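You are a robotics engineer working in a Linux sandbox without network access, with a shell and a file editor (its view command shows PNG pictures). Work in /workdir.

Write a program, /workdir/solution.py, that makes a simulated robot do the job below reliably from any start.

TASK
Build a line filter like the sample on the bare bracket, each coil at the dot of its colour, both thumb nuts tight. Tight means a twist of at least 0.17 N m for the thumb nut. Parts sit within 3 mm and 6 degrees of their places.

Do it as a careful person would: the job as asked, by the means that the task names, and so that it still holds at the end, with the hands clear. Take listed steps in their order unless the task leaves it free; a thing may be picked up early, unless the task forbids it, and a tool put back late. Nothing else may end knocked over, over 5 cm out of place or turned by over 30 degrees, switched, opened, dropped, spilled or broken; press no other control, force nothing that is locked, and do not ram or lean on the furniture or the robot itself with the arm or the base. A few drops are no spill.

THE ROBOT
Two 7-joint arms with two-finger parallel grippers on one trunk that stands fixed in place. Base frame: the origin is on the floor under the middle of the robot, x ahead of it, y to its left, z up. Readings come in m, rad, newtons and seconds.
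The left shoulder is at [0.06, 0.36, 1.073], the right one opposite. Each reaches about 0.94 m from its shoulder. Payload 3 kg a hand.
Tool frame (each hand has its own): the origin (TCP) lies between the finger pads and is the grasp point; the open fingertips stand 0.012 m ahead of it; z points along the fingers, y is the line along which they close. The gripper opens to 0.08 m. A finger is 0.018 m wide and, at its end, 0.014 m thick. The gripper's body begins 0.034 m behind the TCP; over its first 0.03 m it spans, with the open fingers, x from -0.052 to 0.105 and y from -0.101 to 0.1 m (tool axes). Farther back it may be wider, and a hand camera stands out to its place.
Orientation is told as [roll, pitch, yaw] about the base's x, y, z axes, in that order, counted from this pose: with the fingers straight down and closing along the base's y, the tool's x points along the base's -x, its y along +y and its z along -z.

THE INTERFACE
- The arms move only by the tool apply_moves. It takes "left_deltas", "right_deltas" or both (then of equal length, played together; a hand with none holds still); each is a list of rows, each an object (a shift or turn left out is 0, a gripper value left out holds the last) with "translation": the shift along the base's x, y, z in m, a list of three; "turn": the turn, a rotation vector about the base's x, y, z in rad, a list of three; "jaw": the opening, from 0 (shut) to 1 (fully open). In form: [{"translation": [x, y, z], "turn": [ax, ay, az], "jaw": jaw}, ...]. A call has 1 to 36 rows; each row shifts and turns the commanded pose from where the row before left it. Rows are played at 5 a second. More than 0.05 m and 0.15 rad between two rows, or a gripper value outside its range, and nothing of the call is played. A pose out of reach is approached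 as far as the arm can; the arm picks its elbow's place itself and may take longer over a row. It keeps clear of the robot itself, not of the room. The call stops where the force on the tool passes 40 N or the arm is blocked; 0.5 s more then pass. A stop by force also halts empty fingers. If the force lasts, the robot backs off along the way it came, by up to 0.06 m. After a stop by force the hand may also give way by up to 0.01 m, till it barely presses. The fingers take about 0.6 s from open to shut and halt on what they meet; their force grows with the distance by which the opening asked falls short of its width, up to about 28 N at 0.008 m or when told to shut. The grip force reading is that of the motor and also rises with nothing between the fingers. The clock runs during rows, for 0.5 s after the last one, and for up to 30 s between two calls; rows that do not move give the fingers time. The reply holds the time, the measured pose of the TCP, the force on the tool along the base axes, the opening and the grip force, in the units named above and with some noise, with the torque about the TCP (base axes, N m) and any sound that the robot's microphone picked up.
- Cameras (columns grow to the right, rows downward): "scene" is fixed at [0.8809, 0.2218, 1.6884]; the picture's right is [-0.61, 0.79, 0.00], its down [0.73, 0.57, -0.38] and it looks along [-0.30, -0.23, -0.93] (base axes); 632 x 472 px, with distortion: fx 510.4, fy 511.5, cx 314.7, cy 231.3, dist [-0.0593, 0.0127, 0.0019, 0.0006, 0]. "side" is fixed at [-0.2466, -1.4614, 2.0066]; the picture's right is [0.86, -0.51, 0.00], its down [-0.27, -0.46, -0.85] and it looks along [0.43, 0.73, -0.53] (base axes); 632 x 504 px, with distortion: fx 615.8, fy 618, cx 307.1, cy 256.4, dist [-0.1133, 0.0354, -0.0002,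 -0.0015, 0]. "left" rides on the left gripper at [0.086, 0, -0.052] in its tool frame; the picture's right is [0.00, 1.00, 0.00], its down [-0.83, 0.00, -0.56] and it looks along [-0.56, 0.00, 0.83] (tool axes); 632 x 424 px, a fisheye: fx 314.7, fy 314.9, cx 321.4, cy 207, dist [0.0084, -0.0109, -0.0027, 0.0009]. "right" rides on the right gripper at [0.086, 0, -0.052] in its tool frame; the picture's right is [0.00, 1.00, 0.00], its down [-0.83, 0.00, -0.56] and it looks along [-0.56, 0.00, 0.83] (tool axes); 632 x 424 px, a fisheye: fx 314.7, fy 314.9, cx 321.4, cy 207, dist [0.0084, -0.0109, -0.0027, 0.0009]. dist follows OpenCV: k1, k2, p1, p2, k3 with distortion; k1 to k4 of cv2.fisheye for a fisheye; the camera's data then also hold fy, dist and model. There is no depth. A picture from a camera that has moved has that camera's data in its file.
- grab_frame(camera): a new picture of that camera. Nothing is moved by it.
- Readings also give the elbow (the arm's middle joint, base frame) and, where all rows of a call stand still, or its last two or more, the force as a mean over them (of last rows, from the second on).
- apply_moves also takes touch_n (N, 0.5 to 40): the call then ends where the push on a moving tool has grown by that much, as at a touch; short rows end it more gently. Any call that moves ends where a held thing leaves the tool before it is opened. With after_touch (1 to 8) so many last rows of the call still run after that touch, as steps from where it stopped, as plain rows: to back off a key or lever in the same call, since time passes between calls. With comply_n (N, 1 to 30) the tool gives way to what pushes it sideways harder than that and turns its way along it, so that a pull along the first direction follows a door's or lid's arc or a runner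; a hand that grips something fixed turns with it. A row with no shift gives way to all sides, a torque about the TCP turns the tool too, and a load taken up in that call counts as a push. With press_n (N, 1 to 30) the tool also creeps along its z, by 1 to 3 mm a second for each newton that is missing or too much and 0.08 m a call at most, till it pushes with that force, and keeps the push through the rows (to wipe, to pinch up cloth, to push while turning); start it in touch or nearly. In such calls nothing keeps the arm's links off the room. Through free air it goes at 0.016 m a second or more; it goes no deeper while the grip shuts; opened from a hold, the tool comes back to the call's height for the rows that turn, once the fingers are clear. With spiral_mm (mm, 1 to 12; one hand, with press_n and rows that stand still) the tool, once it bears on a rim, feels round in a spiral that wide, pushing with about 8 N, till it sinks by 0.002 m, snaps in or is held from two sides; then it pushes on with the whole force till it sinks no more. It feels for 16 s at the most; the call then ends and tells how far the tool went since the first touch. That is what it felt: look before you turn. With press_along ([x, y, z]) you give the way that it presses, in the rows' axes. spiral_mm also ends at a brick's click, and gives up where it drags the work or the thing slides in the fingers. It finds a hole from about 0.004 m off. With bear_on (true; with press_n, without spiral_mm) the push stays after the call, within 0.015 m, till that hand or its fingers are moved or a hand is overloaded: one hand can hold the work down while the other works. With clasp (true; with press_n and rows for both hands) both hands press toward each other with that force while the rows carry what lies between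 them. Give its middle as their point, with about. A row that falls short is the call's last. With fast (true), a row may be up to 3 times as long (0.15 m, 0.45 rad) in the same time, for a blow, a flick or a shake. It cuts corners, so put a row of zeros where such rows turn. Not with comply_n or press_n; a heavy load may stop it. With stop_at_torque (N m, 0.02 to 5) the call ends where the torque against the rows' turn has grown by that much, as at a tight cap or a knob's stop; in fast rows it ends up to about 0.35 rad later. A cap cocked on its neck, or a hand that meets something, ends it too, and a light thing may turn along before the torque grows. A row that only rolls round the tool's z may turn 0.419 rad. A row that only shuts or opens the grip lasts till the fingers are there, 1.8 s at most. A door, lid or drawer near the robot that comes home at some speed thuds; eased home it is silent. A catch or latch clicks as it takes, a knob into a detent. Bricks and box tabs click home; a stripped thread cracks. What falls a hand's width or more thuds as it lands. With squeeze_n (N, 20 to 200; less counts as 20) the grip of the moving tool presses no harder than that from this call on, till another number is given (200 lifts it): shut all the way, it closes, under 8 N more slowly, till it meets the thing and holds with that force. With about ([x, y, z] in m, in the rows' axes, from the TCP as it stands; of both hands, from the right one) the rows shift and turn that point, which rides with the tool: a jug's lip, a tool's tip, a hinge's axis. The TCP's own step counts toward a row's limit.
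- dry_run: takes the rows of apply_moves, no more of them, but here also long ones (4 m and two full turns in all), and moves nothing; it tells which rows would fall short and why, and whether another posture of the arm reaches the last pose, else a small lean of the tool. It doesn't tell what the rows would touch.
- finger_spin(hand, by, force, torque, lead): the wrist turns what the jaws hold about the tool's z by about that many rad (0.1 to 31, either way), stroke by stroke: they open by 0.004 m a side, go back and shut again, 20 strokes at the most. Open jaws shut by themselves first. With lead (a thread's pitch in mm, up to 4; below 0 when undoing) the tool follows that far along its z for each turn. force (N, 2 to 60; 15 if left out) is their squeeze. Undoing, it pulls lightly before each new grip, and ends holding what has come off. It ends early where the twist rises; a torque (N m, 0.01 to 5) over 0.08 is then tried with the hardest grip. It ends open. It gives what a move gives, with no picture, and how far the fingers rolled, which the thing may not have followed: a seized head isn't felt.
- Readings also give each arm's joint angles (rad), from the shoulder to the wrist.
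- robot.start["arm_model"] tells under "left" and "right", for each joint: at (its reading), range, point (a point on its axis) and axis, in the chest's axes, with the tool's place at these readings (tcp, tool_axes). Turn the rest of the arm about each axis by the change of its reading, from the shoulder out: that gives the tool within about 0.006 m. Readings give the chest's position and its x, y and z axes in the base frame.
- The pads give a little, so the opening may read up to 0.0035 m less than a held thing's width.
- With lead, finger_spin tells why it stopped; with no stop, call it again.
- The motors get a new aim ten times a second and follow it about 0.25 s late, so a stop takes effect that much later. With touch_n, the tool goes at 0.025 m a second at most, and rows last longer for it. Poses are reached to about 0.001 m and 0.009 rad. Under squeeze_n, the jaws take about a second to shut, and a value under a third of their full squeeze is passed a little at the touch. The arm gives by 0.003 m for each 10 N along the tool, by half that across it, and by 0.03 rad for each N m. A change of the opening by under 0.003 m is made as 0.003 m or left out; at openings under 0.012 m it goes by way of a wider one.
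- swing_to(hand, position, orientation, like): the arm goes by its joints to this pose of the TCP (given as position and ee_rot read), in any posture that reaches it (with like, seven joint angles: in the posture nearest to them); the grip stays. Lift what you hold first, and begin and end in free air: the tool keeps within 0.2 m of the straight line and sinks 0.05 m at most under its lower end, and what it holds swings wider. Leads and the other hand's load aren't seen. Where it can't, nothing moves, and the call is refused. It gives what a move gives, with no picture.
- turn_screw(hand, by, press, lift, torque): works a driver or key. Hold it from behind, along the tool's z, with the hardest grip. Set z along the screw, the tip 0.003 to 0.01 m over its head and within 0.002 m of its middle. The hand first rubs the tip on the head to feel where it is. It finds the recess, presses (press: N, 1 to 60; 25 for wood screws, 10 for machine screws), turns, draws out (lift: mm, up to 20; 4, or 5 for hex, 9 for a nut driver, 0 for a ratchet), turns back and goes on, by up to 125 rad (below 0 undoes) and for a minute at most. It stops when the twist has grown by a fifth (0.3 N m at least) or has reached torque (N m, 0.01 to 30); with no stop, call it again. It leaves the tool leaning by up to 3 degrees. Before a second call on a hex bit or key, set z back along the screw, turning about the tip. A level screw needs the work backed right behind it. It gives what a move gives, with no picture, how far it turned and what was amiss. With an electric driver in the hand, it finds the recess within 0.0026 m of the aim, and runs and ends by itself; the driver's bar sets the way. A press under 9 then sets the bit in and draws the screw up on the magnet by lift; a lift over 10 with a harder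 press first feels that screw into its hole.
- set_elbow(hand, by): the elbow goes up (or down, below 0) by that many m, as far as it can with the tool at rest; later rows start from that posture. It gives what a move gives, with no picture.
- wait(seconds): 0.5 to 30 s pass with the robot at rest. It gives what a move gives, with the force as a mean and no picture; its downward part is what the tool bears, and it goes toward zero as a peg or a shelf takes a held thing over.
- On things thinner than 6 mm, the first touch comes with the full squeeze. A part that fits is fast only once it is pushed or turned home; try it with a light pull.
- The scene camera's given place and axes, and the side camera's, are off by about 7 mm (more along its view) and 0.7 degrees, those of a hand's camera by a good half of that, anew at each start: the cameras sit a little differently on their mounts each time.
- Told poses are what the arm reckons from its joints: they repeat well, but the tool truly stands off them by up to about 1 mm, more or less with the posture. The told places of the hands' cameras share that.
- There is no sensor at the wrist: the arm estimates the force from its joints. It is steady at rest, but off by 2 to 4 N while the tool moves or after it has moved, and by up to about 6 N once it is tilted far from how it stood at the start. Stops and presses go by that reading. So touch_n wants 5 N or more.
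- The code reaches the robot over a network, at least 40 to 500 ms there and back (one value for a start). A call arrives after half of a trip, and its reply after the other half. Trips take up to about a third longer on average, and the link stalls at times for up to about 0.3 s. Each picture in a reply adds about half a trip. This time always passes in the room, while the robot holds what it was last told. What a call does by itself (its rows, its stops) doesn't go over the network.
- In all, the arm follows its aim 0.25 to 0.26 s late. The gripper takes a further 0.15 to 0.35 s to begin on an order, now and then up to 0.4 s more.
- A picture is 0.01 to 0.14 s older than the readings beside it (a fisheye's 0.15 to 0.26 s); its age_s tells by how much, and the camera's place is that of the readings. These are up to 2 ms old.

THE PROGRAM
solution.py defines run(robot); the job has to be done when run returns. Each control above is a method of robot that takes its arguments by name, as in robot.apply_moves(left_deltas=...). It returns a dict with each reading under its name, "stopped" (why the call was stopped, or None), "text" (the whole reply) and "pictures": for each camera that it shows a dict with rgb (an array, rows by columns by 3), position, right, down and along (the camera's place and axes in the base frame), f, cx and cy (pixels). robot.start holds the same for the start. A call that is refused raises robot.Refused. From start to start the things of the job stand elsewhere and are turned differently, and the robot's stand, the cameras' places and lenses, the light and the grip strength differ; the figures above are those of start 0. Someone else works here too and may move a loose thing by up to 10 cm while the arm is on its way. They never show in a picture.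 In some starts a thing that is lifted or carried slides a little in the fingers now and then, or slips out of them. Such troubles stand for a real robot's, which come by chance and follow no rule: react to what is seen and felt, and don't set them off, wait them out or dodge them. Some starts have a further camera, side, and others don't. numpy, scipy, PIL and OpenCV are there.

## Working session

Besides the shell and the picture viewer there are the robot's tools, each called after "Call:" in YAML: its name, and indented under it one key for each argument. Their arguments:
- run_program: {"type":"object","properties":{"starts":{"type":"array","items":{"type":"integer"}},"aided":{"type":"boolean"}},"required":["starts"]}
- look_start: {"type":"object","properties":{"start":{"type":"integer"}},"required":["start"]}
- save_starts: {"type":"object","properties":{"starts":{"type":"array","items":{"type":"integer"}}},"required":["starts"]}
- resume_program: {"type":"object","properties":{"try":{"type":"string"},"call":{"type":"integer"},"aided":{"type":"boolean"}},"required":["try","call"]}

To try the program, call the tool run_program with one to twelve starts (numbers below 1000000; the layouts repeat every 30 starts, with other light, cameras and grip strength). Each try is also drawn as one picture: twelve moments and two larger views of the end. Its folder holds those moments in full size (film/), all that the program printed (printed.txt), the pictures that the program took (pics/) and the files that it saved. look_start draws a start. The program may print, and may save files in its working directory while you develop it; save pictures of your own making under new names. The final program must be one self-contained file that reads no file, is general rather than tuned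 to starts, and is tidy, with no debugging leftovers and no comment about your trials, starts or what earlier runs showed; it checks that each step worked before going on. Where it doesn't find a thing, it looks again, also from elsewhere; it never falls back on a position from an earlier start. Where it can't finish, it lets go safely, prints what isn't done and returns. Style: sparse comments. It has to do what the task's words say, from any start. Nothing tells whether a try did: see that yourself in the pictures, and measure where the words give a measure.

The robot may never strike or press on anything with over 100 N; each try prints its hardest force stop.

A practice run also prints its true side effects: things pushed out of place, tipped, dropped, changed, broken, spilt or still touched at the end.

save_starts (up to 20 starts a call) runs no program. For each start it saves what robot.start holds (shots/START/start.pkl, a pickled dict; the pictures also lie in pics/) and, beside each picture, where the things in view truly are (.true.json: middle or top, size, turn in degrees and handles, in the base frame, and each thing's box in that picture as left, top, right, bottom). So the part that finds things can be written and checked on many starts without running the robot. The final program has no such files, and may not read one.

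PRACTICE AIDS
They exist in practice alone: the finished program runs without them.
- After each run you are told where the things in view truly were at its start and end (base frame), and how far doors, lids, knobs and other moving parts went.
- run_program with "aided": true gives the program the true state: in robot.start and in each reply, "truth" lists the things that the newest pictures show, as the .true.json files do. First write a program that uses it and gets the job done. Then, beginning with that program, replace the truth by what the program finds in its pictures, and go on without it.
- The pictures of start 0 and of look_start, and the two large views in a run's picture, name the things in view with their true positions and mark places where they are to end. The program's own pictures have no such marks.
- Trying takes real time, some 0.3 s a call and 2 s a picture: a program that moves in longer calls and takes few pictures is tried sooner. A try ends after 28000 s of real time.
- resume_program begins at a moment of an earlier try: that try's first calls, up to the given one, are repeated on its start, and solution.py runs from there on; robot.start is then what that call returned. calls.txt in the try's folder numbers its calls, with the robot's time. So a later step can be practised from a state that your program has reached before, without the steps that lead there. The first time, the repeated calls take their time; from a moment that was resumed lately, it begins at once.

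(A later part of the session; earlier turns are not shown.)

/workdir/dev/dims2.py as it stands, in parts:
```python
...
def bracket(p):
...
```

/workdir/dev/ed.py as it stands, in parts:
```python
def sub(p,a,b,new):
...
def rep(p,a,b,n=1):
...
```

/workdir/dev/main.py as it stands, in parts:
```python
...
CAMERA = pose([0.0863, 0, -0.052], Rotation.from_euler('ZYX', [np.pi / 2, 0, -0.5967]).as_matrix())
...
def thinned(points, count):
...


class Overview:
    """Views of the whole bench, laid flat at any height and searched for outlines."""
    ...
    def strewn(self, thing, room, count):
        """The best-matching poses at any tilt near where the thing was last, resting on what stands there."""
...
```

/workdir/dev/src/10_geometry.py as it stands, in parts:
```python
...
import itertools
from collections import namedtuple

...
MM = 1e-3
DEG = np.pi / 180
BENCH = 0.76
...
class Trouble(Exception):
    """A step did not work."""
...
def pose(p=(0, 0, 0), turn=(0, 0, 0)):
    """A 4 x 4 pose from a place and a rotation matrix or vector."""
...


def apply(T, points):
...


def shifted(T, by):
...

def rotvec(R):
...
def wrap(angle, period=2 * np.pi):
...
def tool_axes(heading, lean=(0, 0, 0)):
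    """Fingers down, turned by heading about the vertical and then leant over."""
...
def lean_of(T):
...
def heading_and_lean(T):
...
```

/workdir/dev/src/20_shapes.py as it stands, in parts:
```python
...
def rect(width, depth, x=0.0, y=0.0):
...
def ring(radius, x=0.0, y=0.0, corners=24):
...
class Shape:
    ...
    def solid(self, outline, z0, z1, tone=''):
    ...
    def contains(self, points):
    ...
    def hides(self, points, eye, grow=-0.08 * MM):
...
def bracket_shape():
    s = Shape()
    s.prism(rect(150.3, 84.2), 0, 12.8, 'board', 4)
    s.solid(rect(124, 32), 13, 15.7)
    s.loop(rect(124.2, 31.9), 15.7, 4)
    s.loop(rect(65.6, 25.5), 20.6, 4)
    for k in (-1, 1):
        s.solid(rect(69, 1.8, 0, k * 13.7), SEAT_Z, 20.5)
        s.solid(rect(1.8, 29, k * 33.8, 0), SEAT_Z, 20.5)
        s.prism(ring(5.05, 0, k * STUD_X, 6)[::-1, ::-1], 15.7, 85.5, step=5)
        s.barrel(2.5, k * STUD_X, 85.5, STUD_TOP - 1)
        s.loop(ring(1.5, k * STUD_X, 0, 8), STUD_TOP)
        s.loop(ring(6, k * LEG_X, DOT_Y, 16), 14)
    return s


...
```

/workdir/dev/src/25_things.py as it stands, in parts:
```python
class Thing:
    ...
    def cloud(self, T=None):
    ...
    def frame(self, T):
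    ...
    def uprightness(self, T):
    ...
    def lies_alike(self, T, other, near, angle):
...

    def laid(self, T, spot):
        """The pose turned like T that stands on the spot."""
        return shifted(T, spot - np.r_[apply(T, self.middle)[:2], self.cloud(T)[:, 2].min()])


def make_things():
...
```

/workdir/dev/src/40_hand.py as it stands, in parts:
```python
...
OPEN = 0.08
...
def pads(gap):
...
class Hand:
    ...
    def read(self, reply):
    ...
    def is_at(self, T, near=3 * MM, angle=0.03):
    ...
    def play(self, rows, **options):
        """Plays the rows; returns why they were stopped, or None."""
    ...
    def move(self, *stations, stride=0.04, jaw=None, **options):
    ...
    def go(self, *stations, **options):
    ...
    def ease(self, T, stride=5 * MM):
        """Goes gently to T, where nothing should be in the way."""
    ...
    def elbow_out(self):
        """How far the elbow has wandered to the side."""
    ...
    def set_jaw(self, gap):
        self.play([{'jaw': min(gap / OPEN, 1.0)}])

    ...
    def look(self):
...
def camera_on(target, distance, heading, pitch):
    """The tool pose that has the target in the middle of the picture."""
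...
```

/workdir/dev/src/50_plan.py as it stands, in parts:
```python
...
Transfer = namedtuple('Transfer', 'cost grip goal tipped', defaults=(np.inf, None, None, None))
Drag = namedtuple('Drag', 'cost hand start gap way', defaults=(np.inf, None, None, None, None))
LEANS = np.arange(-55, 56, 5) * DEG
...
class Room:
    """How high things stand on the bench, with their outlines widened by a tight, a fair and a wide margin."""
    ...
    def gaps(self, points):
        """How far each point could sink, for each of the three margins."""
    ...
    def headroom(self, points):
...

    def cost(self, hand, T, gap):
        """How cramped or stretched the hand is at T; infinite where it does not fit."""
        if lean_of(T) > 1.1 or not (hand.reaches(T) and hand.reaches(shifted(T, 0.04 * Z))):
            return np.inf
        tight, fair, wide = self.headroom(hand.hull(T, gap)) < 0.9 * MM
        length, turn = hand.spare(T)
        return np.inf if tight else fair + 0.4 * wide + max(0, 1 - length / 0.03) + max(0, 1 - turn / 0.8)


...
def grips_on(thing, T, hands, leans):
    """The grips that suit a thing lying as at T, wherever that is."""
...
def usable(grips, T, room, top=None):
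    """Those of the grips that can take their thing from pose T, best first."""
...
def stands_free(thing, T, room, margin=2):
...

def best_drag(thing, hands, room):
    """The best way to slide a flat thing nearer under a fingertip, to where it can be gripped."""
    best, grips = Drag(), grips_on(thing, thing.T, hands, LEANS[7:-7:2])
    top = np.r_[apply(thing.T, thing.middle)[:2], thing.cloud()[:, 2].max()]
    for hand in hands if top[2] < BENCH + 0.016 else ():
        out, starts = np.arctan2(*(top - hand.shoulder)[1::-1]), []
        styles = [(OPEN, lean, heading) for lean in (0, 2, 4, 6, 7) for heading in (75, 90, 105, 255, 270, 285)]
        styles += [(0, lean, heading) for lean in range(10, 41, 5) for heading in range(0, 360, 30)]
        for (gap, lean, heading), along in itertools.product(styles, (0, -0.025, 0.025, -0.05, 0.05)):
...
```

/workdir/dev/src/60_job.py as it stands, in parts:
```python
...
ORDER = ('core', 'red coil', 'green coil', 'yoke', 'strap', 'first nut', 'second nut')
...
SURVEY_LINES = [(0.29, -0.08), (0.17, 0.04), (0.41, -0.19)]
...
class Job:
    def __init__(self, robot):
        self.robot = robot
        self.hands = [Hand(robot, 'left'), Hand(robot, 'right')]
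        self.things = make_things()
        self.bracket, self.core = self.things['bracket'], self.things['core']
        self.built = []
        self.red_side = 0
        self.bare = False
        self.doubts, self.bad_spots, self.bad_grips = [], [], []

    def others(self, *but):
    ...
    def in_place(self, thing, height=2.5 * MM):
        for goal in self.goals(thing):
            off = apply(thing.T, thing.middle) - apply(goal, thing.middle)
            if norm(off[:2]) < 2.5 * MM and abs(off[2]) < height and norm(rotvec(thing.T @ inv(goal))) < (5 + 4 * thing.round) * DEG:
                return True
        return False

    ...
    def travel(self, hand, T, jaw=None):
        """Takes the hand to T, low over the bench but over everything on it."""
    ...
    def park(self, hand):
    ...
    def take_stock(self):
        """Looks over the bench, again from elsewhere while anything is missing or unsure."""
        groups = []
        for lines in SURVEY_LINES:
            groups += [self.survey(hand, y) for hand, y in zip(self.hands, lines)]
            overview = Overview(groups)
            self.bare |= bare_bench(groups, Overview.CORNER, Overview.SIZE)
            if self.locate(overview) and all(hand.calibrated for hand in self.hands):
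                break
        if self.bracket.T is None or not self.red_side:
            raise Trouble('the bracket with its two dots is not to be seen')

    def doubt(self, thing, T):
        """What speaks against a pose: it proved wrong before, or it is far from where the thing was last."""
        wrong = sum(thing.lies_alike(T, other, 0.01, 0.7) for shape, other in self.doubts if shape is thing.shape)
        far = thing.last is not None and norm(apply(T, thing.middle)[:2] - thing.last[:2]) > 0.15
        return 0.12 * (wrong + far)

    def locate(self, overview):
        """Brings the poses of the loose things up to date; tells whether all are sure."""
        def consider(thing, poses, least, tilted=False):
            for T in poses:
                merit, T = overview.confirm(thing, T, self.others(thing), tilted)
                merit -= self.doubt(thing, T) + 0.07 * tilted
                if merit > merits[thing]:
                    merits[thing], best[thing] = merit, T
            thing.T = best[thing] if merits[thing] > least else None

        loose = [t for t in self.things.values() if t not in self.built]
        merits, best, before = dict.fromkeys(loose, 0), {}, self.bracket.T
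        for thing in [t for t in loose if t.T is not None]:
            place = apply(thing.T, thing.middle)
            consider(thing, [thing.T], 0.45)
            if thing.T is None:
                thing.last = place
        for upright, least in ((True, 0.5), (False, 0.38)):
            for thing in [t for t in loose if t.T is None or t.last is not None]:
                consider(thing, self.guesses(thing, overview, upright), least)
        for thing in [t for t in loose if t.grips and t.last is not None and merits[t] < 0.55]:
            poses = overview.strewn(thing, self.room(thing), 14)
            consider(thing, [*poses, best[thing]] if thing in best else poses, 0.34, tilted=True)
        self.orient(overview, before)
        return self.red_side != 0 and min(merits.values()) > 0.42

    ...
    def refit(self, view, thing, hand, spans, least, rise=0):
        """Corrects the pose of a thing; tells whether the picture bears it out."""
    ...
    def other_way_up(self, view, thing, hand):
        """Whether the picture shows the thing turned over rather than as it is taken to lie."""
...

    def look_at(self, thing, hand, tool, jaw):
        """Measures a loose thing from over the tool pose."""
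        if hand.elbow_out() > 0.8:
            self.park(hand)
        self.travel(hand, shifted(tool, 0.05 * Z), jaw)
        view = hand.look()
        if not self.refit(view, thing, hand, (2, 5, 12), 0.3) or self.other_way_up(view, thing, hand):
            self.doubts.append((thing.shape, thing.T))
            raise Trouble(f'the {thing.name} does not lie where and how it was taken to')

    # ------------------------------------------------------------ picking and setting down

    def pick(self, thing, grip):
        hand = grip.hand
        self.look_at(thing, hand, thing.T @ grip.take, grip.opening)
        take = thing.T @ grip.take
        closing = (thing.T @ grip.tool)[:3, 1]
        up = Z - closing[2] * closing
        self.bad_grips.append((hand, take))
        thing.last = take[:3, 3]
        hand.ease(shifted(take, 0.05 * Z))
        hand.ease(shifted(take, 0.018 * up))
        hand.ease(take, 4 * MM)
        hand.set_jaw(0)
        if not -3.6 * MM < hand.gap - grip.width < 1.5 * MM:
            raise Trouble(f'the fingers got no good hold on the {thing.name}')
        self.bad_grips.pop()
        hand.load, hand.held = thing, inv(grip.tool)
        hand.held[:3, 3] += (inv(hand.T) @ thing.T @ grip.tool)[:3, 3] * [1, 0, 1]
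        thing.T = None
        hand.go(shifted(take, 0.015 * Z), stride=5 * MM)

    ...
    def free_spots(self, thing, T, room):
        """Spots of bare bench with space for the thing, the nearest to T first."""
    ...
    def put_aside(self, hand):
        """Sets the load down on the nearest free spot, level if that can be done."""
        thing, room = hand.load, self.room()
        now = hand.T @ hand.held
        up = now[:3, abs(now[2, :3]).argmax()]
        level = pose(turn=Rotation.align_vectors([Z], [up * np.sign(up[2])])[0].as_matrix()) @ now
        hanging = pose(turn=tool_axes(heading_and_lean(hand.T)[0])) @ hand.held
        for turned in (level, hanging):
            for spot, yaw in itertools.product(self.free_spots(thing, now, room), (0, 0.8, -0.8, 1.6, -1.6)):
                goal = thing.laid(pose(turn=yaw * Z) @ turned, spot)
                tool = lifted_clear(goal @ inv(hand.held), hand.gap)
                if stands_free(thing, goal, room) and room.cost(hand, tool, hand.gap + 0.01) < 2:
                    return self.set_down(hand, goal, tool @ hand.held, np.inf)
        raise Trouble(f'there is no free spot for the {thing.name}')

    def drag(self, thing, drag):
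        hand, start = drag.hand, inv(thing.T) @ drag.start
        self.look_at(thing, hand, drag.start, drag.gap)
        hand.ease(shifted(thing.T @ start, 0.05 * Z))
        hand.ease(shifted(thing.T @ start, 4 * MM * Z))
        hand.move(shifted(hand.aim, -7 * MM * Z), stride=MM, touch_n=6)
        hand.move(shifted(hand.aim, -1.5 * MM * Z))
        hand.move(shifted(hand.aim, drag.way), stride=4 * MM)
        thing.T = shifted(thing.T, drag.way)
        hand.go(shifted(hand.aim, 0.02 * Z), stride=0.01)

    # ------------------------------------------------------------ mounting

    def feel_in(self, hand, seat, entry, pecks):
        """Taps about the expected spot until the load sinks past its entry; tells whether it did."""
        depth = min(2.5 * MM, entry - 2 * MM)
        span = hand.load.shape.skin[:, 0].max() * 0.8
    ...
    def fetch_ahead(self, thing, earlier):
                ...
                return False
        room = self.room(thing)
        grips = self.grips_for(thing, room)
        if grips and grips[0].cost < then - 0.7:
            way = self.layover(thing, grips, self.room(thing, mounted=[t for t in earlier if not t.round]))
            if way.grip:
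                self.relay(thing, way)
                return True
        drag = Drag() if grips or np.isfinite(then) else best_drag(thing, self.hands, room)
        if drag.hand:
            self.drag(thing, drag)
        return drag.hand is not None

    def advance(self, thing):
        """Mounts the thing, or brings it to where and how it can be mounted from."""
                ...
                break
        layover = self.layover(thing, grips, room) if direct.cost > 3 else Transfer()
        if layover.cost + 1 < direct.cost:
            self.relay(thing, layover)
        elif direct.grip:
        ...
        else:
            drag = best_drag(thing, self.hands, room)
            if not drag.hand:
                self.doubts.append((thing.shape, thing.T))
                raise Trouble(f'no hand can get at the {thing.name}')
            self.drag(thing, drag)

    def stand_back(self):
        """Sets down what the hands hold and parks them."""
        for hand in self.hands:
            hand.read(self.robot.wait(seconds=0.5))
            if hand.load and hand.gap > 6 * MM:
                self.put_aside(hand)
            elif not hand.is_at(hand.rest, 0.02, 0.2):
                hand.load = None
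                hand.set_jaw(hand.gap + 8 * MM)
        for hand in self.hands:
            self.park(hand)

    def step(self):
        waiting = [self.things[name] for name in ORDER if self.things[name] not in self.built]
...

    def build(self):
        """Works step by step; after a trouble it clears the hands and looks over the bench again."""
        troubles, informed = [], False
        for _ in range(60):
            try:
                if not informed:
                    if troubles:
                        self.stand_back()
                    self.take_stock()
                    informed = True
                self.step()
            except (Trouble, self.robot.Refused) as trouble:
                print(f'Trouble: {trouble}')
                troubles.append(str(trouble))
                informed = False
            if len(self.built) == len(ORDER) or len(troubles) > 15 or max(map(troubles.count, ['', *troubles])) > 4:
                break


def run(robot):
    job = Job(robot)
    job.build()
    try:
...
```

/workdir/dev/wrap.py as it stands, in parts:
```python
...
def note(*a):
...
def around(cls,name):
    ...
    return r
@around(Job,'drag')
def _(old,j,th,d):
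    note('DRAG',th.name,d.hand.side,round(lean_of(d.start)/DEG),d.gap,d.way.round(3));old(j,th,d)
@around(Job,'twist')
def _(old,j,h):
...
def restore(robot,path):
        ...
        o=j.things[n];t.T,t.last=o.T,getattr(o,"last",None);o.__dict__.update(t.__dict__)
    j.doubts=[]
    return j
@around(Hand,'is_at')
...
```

```bash
cd /workdir/dev; cp -r src src_old3; python3 - <<'EOF'
from ed import *
rep('20_shapes.py',"""    s.solid(rect(124, 32), 13, 15.7)
""","""    s.solid(rect(147, 81), 12.8, 13.9)
    s.solid(rect(124, 32), 13.9, 15.7)
""")
rep('25_things.py','''    def laid(self, T, spot):''','''    def levelled(self, T):
        """T turned about the thing's middle so that its nearest side is down."""
        up = T[:3, abs(T[2, :3]).argmax()]
        turn = Rotation.align_vectors([Z], [up * np.sign(up[2])])[0].as_matrix()
        return self.frame(T) @ pose(turn=turn) @ inv(self.frame(T)) @ T

    def laid(self, T, spot):''')
rep('50_plan.py','''    def cost(self, hand, T, gap):''','''    def settled(self, thing, T):
        """T levelled and let down on what is under it."""
        T = thing.levelled(T)
        points = thing.cloud(T)
        return shifted(T, -np.median(self.gaps(points[points[:, 2] < points[:, 2].min() + MM])[:, 0]) * Z)

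    def cost(self, hand, T, gap):''')
sub('50_plan.py','def best_drag(','','''def fingertip_poses(thing, hands, room):
    """Poses in which the shut fingers rest on top of a thing, best first."""
    itself, middle, poses = Room([thing.cloud()]), apply(thing.T, thing.middle), []
    leans = [0 * Z] + [np.r_[axis, 0] for lean in (10, 20, 25, 30, 40) for axis in ring(lean * DEG, corners=12)]
    places = [middle + along * thing.T[:3, 0] for along in (0, -0.025, 0.025, -0.05, 0.05)
              if abs(along) < thing.shape.skin[:, 0].max() - 8 * MM and abs(along * thing.T[2, 0]) < 0.02]
    for lean, heading, place in itertools.product(leans, range(0, 360, 30), places):
        T = pose(turn=tool_axes(heading * DEG, lean))
        tips = apply(T, pads(0))
        T = shifted(T, place - tips[tips[:, 2] < tips[:, 2].min() + 0.3 * MM].mean(0))
        T = shifted(T, -itself.headroom(apply(T, pads(0)))[0] * Z)
        cost = norm(place - middle) / 0.025 + norm(lean)
        poses += [(cost + room.cost(hand, shifted(T, -3 * MM * Z), 0), hand, T) for hand in hands]
    return sorted((way for way in poses if np.isfinite(way[0])), key=lambda way: way[0])


def best_drag(thing, hands, room, spots):
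    """The best way to slide a thing under the fingertips to where it lies flat and can be gripped."""
    best, starts = Drag(), fingertip_poses(thing, hands, room)[:60]
    flat = thing.laid(thing.levelled(thing.T), np.r_[apply(thing.T, thing.middle)[:2], BENCH])
    grips, top = grips_on(thing, flat, hands, LEANS[5:-5:2]), thing.cloud(flat)[:, 2].max()
    for length in (0.02, 0.035, 0.06, 0.09) if starts and spots else ():
        for way in np.c_[ring(length, corners=12), np.zeros(12)]:
            end, steps = shifted(flat, way), np.linspace(0, way, 5)[1:]
            if not all(stands_free(thing, T, room, 0) for T in [end, *[shifted(thing.T, step) for step in steps]]):
                continue
            unknown = norm((spots - apply(end, thing.middle))[:, :2], axis=1).min()
            for grip in usable(grips, end, room, top)[:1]:
                for cost, hand, T in starts:
                    cost += grip.cost + length / 0.06 + unknown / 0.03
                    if cost < best.cost:
                        cost += max(room.cost(hand, shifted(T, step), 0) for step in steps)
                    if cost < best.cost:
                        best = Drag(cost, hand, T, way, end)
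    return best


''')
rep('50_plan.py',"'cost hand start gap way'","'cost hand start way end'")
sub('60_job.py','    def drag(self, thing, drag):','    # ------------------------------------------------------------ mounting','''    def drag(self, thing):
        """Slides a thing that cannot be gripped to where it can; tells whether there was a way to."""
        room = self.room(thing)
        drag = best_drag(thing, self.hands, room, self.free_spots(thing, thing.T, room))
        if not drag.hand:
            return False
        hand, start = drag.hand, inv(thing.T) @ drag.start
        self.look_at(thing, hand, drag.start, 0)
        hand.ease(shifted(thing.T @ start, 0.05 * Z))
        hand.ease(shifted(thing.T @ start, 4 * MM * Z))
        hand.move(shifted(hand.aim, -0.01 * Z), stride=MM, touch_n=6)
        hand.move(shifted(hand.aim, drag.way), stride=2 * MM, press_n=7, press_along=[0, 0, -1])
        thing.T, thing.last = drag.end, hand.T[:3, 3]
        hand.go(shifted(hand.T, 0.025 * Z), stride=0.01)
        self.informed = False
        return True

''')
rep('60_job.py','''        drag = Drag() if grips or np.isfinite(then) else best_drag(thing, self.hands, room)
        if drag.hand:
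            self.drag(thing, drag)
        return drag.hand is not None
''','''        return not grips and np.isinf(then) and self.drag(thing)
''')
rep('60_job.py','''        else:
            drag = best_drag(thing, self.hands, room)
            if not drag.hand:
                self.doubts.append((thing.shape, thing.T))
                raise Trouble(f'no hand can get at the {thing.name}')
            self.drag(thing, drag)
''','''        elif not self.drag(thing):
            self.doubts.append((thing.shape, thing.T))
            raise Trouble(f'no hand can get at the {thing.name}')
''')
rep('60_job.py','''        layover = self.layover(thing, grips, room) if direct.cost > 3 else Transfer()
        if layover.cost + 1 < direct.cost:
''','''        cost = direct.cost + 5 * (thing.uprightness(thing.T) < np.cos(2 * DEG))
        layover = self.layover(thing, grips, room) if cost > 3 else Transfer()
        if layover.cost + 1 < cost:
''')
rep('60_job.py','''        up = now[:3, abs(now[2, :3]).argmax()]
        level = pose(turn=Rotation.align_vectors([Z], [up * np.sign(up[2])])[0].as_matrix()) @ now
''','')
rep('60_job.py','for turned in (level, hanging):','for turned in (thing.levelled(now), hanging):')
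sub('60_job.py','    def look_at(self, thing, hand, tool, jaw):','    # ------------------------------------------------------------ picking','''    def in_sight(self, thing, T):
        """The share of the thing that nothing hides from the camera of a hand at T."""
        points, eye = thinned(thing.cloud(), 100), (T @ CAMERA)[:3, 3]
        hidden = [shape.hides(apply(inv(P), points), apply(inv(P), eye)) for shape, P in self.others(thing)]
        return 1 - np.any(hidden, 0).mean()

    def look_at(self, thing, hand, tool, jaw):
        """Measures a loose thing, from over the tool pose if it shows from there; the hand ends over that pose."""
        if hand.elbow_out() > 0.8:
            self.park(hand)
        over = vantage = shifted(tool, 0.05 * Z)
        if self.in_sight(thing, over) < 0.65:
            room, middle, heading = self.room(), apply(thing.T, thing.middle), heading_and_lean(tool)[0]
            poses = [camera_on(middle, 0.2, heading + turn * DEG, pitch) for pitch in (0.3, 0, 0.6)
                     for turn in sorted(range(-180, 180, 30), key=abs)]
            poses = [over, *[P for P in poses if room.cost(hand, P, max(jaw, 0.04)) < 0.9]]
            vantage = max(poses, key=lambda P: min(self.in_sight(thing, P), 0.85))
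        self.travel(hand, vantage, jaw or 0.06)
        view = hand.look()
        if not self.refit(view, thing, hand, (2, 5, 12), 0.3) or self.other_way_up(view, thing, hand):
            self.doubts.append((thing.shape, thing.T))
            raise Trouble(f'the {thing.name} does not lie where and how it was taken to')
        if vantage is not over or not jaw:
            self.travel(hand, over, jaw)

''')
rep('60_job.py','''        hand.set_jaw(0)
        if not -3.6 * MM < hand.gap - grip.width < 1.5 * MM:''','''        if hand.set_jaw(0) or not -3.6 * MM < hand.gap - grip.width < 1.5 * MM:''')
rep('40_hand.py',"        self.play([{'jaw'","        return self.play([{'jaw'")
sub('60_job.py','    def doubt(self, thing, T):','    def locate(','''    def doubt(self, thing, T):
        """What speaks against a pose: it proved wrong before, is far from the last one, or is taken."""
        middle = apply(T, thing.middle)
        wrong = sum(thing.lies_alike(T, other, 0.01, 0.7) for shape, other in self.doubts if shape is thing.shape)
        far = thing.last is not None and norm(middle[:2] - thing.last[:2]) > 0.15
        inner = 0.8 * thinned(thing.cloud(T), 100) + 0.2 * middle
        taken = any(shape.contains(apply(inv(P), inner)).mean() > 0.4 for shape, P in self.others(thing))
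        return 0.12 * (min(wrong, 2) + far) + taken

''')
rep('60_job.py','''            poses = overview.strewn(thing, self.room(thing), 14)
            consider(thing, [*poses, best[thing]] if thing in best else poses, 0.34, tilted=True)
''','''            room = self.room(thing)
            poses = overview.strewn(thing, room, 14)
            consider(thing, [*poses, best[thing]] if thing in best else poses, 0.3, tilted=True)
            consider(thing, [room.settled(thing, best[thing])] if thing in best else [], 0.3)
''')
sub('60_job.py','    def build(self):','\n\ndef run(','''    def build(self):
        """Works step by step; after a trouble it clears the hands and looks over the bench again."""
        troubles = Counter()
        for _ in range(60):
            try:
                if not self.informed:
                    self.stand_back()
                    self.take_stock()
                self.step()
            except (Trouble, self.robot.Refused) as trouble:
                print(f'Trouble: {trouble}')
                troubles[str(trouble)] += 1
                self.informed = False
            if len(self.built) == len(ORDER) or troubles.total() > 20 or max(troubles.values(), default=0) > 5:
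                break
''')
rep('10_geometry.py','from collections import namedtuple','from collections import Counter, namedtuple')
rep('60_job.py','''        self.bare = False
''','''        self.bare, self.informed = False, False
''')
rep('60_job.py','''        groups = []
        for lines in SURVEY_LINES:''','''        groups = []
        if self.built and self.built[-1].name == 'yoke':
            self.built.pop()  # it lies loose on the core and may have been jolted
        for lines in SURVEY_LINES:''')
rep('60_job.py','''            raise Trouble('the bracket with its two dots is not to be seen')
''','''            raise Trouble('the bracket with its two dots is not to be seen')
        self.informed = True
''')
sub('60_job.py','    def stand_back(self):','    def step(self):','''    def stand_back(self):
        """Sets down what the hands hold and parks them."""
        for hand in self.hands:
            hand.read(self.robot.wait(seconds=0.5))
            if hand.load and hand.gap > 6 * MM:
                self.put_aside(hand)
            elif hand.gap < OPEN - 8 * MM and not hand.is_at(hand.rest, 0.02, 0.2):
                hand.load = None
                hand.set_jaw(hand.gap + 8 * MM)
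        for hand in self.hands:
            self.park(hand)

''')
rep('60_job.py','''                if not self.informed:
                    self.stand_back()
                    self.take_stock()
''','''                if not self.informed:
                    if self.bracket.T is not None:
                        self.stand_back()
                    self.take_stock()
''')
rep('60_job.py','if norm(off[:2]) < 2.5 * MM and abs(off[2]) < height and norm(rotvec(thing.T @ inv(goal))) < (5 + 4 * thing.round) * DEG:','''turn = norm(rotvec(thing.T @ inv(goal)))
            if norm(off[:2]) < 2.2 * MM and abs(off[2]) < height and turn < (5 + 4 * thing.round) * DEG:''')
EOF
python3 - <<'EOF'
s=open('/workdir/dev/wrap.py').read()
a=s.index("@around(Job,'drag')");b=s.index("@around(Job,'twist')")
s=s[:a]+"""_bd=main.best_drag
def bd(th,*a):
    d=_bd(th,*a);note('DRAG',th.name,*([d.hand.side,round(d.cost,1),round(lean_of(d.start)/DEG),d.way.round(3)] if d.hand else ['none']));return d
main.best_drag=bd
"""+s[b:]
s=s.replace("    j.doubts=[]\n","    j.doubts=[];j.informed=True\n    for h in j.hands: h.read(robot.start)\n")
open('/workdir/dev/wrap.py','w').write(s)
s=open('/workdir/dev/t36.py').read()
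a=s.index("    def drag(");b=s.index("    def build")
s=s[:a]+"""    def drag(s,th):
        room=s.room(th);d=best_drag(th,s.hands,room,s.free_spots(th,th.T,room))
        if d.hand: th.T=d.end;s.log+=f' DRAG({th.name[:3]},{d.hand.side[0]},c{d.cost:.1f},L{lean_of(d.start)/DEG:.0f},{d.way.round(3)})'
        return bool(d.hand)
"""+s[b:]
open('/workdir/dev/t36.py','w').write(s)
EOF
sh build.sh; cat > t42.py <<'EOF'
"""relocate + plan on checkpoints of stuck states"""
from t36 import *
def load(run,n):
    j=pickle.load(open(f'/workdir/runs/{run}/job_{n}.pkl','rb'));j.__class__=Sim;j.doubts=[]
    for k,t in make_things().items():
        o=j.things[k];t.T,t.last=o.T,o.last;o.__dict__.update(t.__dict__)
    return j
if __name__=='__main__':
  for a in sys.argv[1:]:
    run,n=a.split('@');run='031_start'+run if '_' not in run else run;j=load(run,n);t=time.time()
    L=[e for e in pickle.load(open(f'/workdir/runs/{run}/log.pkl','rb'))['log'] if e['n']<=int(n)][-8:]
    th=next(j.things[k] for k in ORDER if j.things[k] not in j.built);th.T=None
    j.locate(Overview([[e['view'] for e in L[:4]],[e['view'] for e in L[4:]]]))
    tr=[(t['centre'],t['tilt']) for e in L for t in e['truth'] if th.T is not None and norm(apply(th.T,th.middle)-t['centre'])<.012][:1]
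    print(a,th.name,None if th.T is None else (apply(th.T,th.middle).round(4),round(np.arccos(min(1,th.T[2,2]))/DEG)),tr,end=' ')
    try:
        for _ in range(4):
            if th not in j.built: j.advance(th)
    except Trouble as e: j.log+=f' !!{e}'
    print(j.log,f'{time.time()-t:.0f}s',flush=True)
EOF
export OMP_NUM_THREADS=1; ls ../runs/031_start60{14,18,09}/job* | tr '\n' ' ' | sed 's,../runs/031_start,,g; s/.pkl//g'; (timeout 560 python3 t42.py 6018@492 6005@502 6018@311 > a.txt 2>&1; timeout 200 python3 t36.py '[10]' >> a.txt 2>&1 ) & timeout 560 python3 t42.py 6014@305 6009@386 6007@398 6024@384; sleep 60; cat a.txt
```

```text
6009/job_1000 6009/job_1028 6009/job_105 6009/job_119 6009/job_132 6009/job_157 6009/job_171 6009/job_212 6009/job_237 6009/job_26 6009/job_262 6009/job_291 6009/job_318 6009/job_359 6009/job_386 6009/job_416 6009/job_461 6009/job_507 6009/job_534 6009/job_577 6009/job_622 6009/job_65 6009/job_650 6009/job_678 6009/job_708 6009/job_736 6009/job_764 6009/job_796 6009/job_824 6009/job_852 6009/job_884 6009/job_912 6009/job_940 6009/job_972 6014/job_114 6014/job_128 6014/job_170 6014/job_196 6014/job_237 6014/job_26 6014/job_264 6014/job_305 6014/job_333 6014/job_361 6014/job_389 6014/job_418 6014/job_52 6014/job_75 6018/job_103 6018/job_143 6018/job_157 6018/job_186 6018/job_227 6018/job_241 6018/job_26 6018/job_266 6018/job_311 6018/job_341 6018/job_368 6018/job_395 6018/job_419 6018/job_464 6018/job_492 6018/job_522 6018/job_552 6018/job_580 6018/job_610 6018/job_638 6018/job_65 6018/job_665 6018/job_695 6018/job_723 6018/job_750 6018/job_79 6014@305 first nut (array([0.6892, 0.2306, 0.7802]), 0) [([0.689, 0.231, 0.78], 0)]  fir:l5 RELAY(fir) 54s
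6009@386 first nut (array([ 0.6425, -0.046 ,  0.7701]), 40) [([0.642, -0.046, 0.77], 40)]  fir:l7 RELAY(fir) 39s
6007@398 first nut (array([ 0.6812, -0.0176,  0.7807]), 0) [([0.682, -0.017, 0.78], 0)]  fir:l5 RELAY(fir) 47s
6024@384 first nut (array([0.6974, 0.044 , 0.7807]), 0) [([0.698, 0.043, 0.78], 0)]  RELAY(fir) 48s
6018@492 strap (array([0.67  , 0.1055, 0.7713]), 29) [([0.671, 0.105, 0.771], 31)]  DRAG(str,l,c2.5,L20,[0.045 0.078 0.   ]) 69s
6005@502 second nut (array([0.6381, 0.1768, 0.7815]), 0) [([0.637, 0.177, 0.78], 0)]  RELAY(sec) 49s
6018@311 yoke (array([0.6966, 0.0504, 0.7668]), 0) [([0.697, 0.05, 0.767], 0)]  yok:l6 84s
10   DRAG(sec,r,c9.3,L25,[-0.03   0.052  0.   ]) sec:r4 RELAY(sec) RELAY(sec) 31s
```

```bash
cd /workdir/dev; ls; wc -l src/*.py
```

```text
__pycache__
a.txt
b.txt
base.py
build.sh
cam.py
cases
cases.py
coilside.pkl
data.py
dims.py
dims2.py
draw.py
ed.py
geo.py
harness.py
lab.py
main.py
mont.py
mounts.pkl
mounts2.pkl
mounts3.pkl
ortho.py
sh.py
show.py
sol_aided1.py
sol_full.py
src
src_old1
src_old2
src_old3
su.py
t1.py
t10.py
t11.py
t12.py
t13.py
t14.py
t15.py
t16.py
t17.py
t18.py
t19.py
t2.py
t20.py
t21.py
t22.py
t23.py
t24.py
t25.py
t26.py
t27.py
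t28.py
t29.py
t3.py
t30.py
t31.py
t32.py
t33.py
t34.py
t35.py
t36.py
t37.py
t38.py
t39.py
t4.py
t40.py
t41.py
t42.py
t5.py
t6.py
t7.py
t8.py
t9.py
truth.py
v.png
v2.png
wrap.py
   70 src/10_geometry.py
  202 src/20_shapes.py
   96 src/25_things.py
  264 src/30_vision.py
  174 src/35_finding.py
  171 src/40_hand.py
  203 src/50_plan.py
  586 src/60_job.py
 1766 total
```

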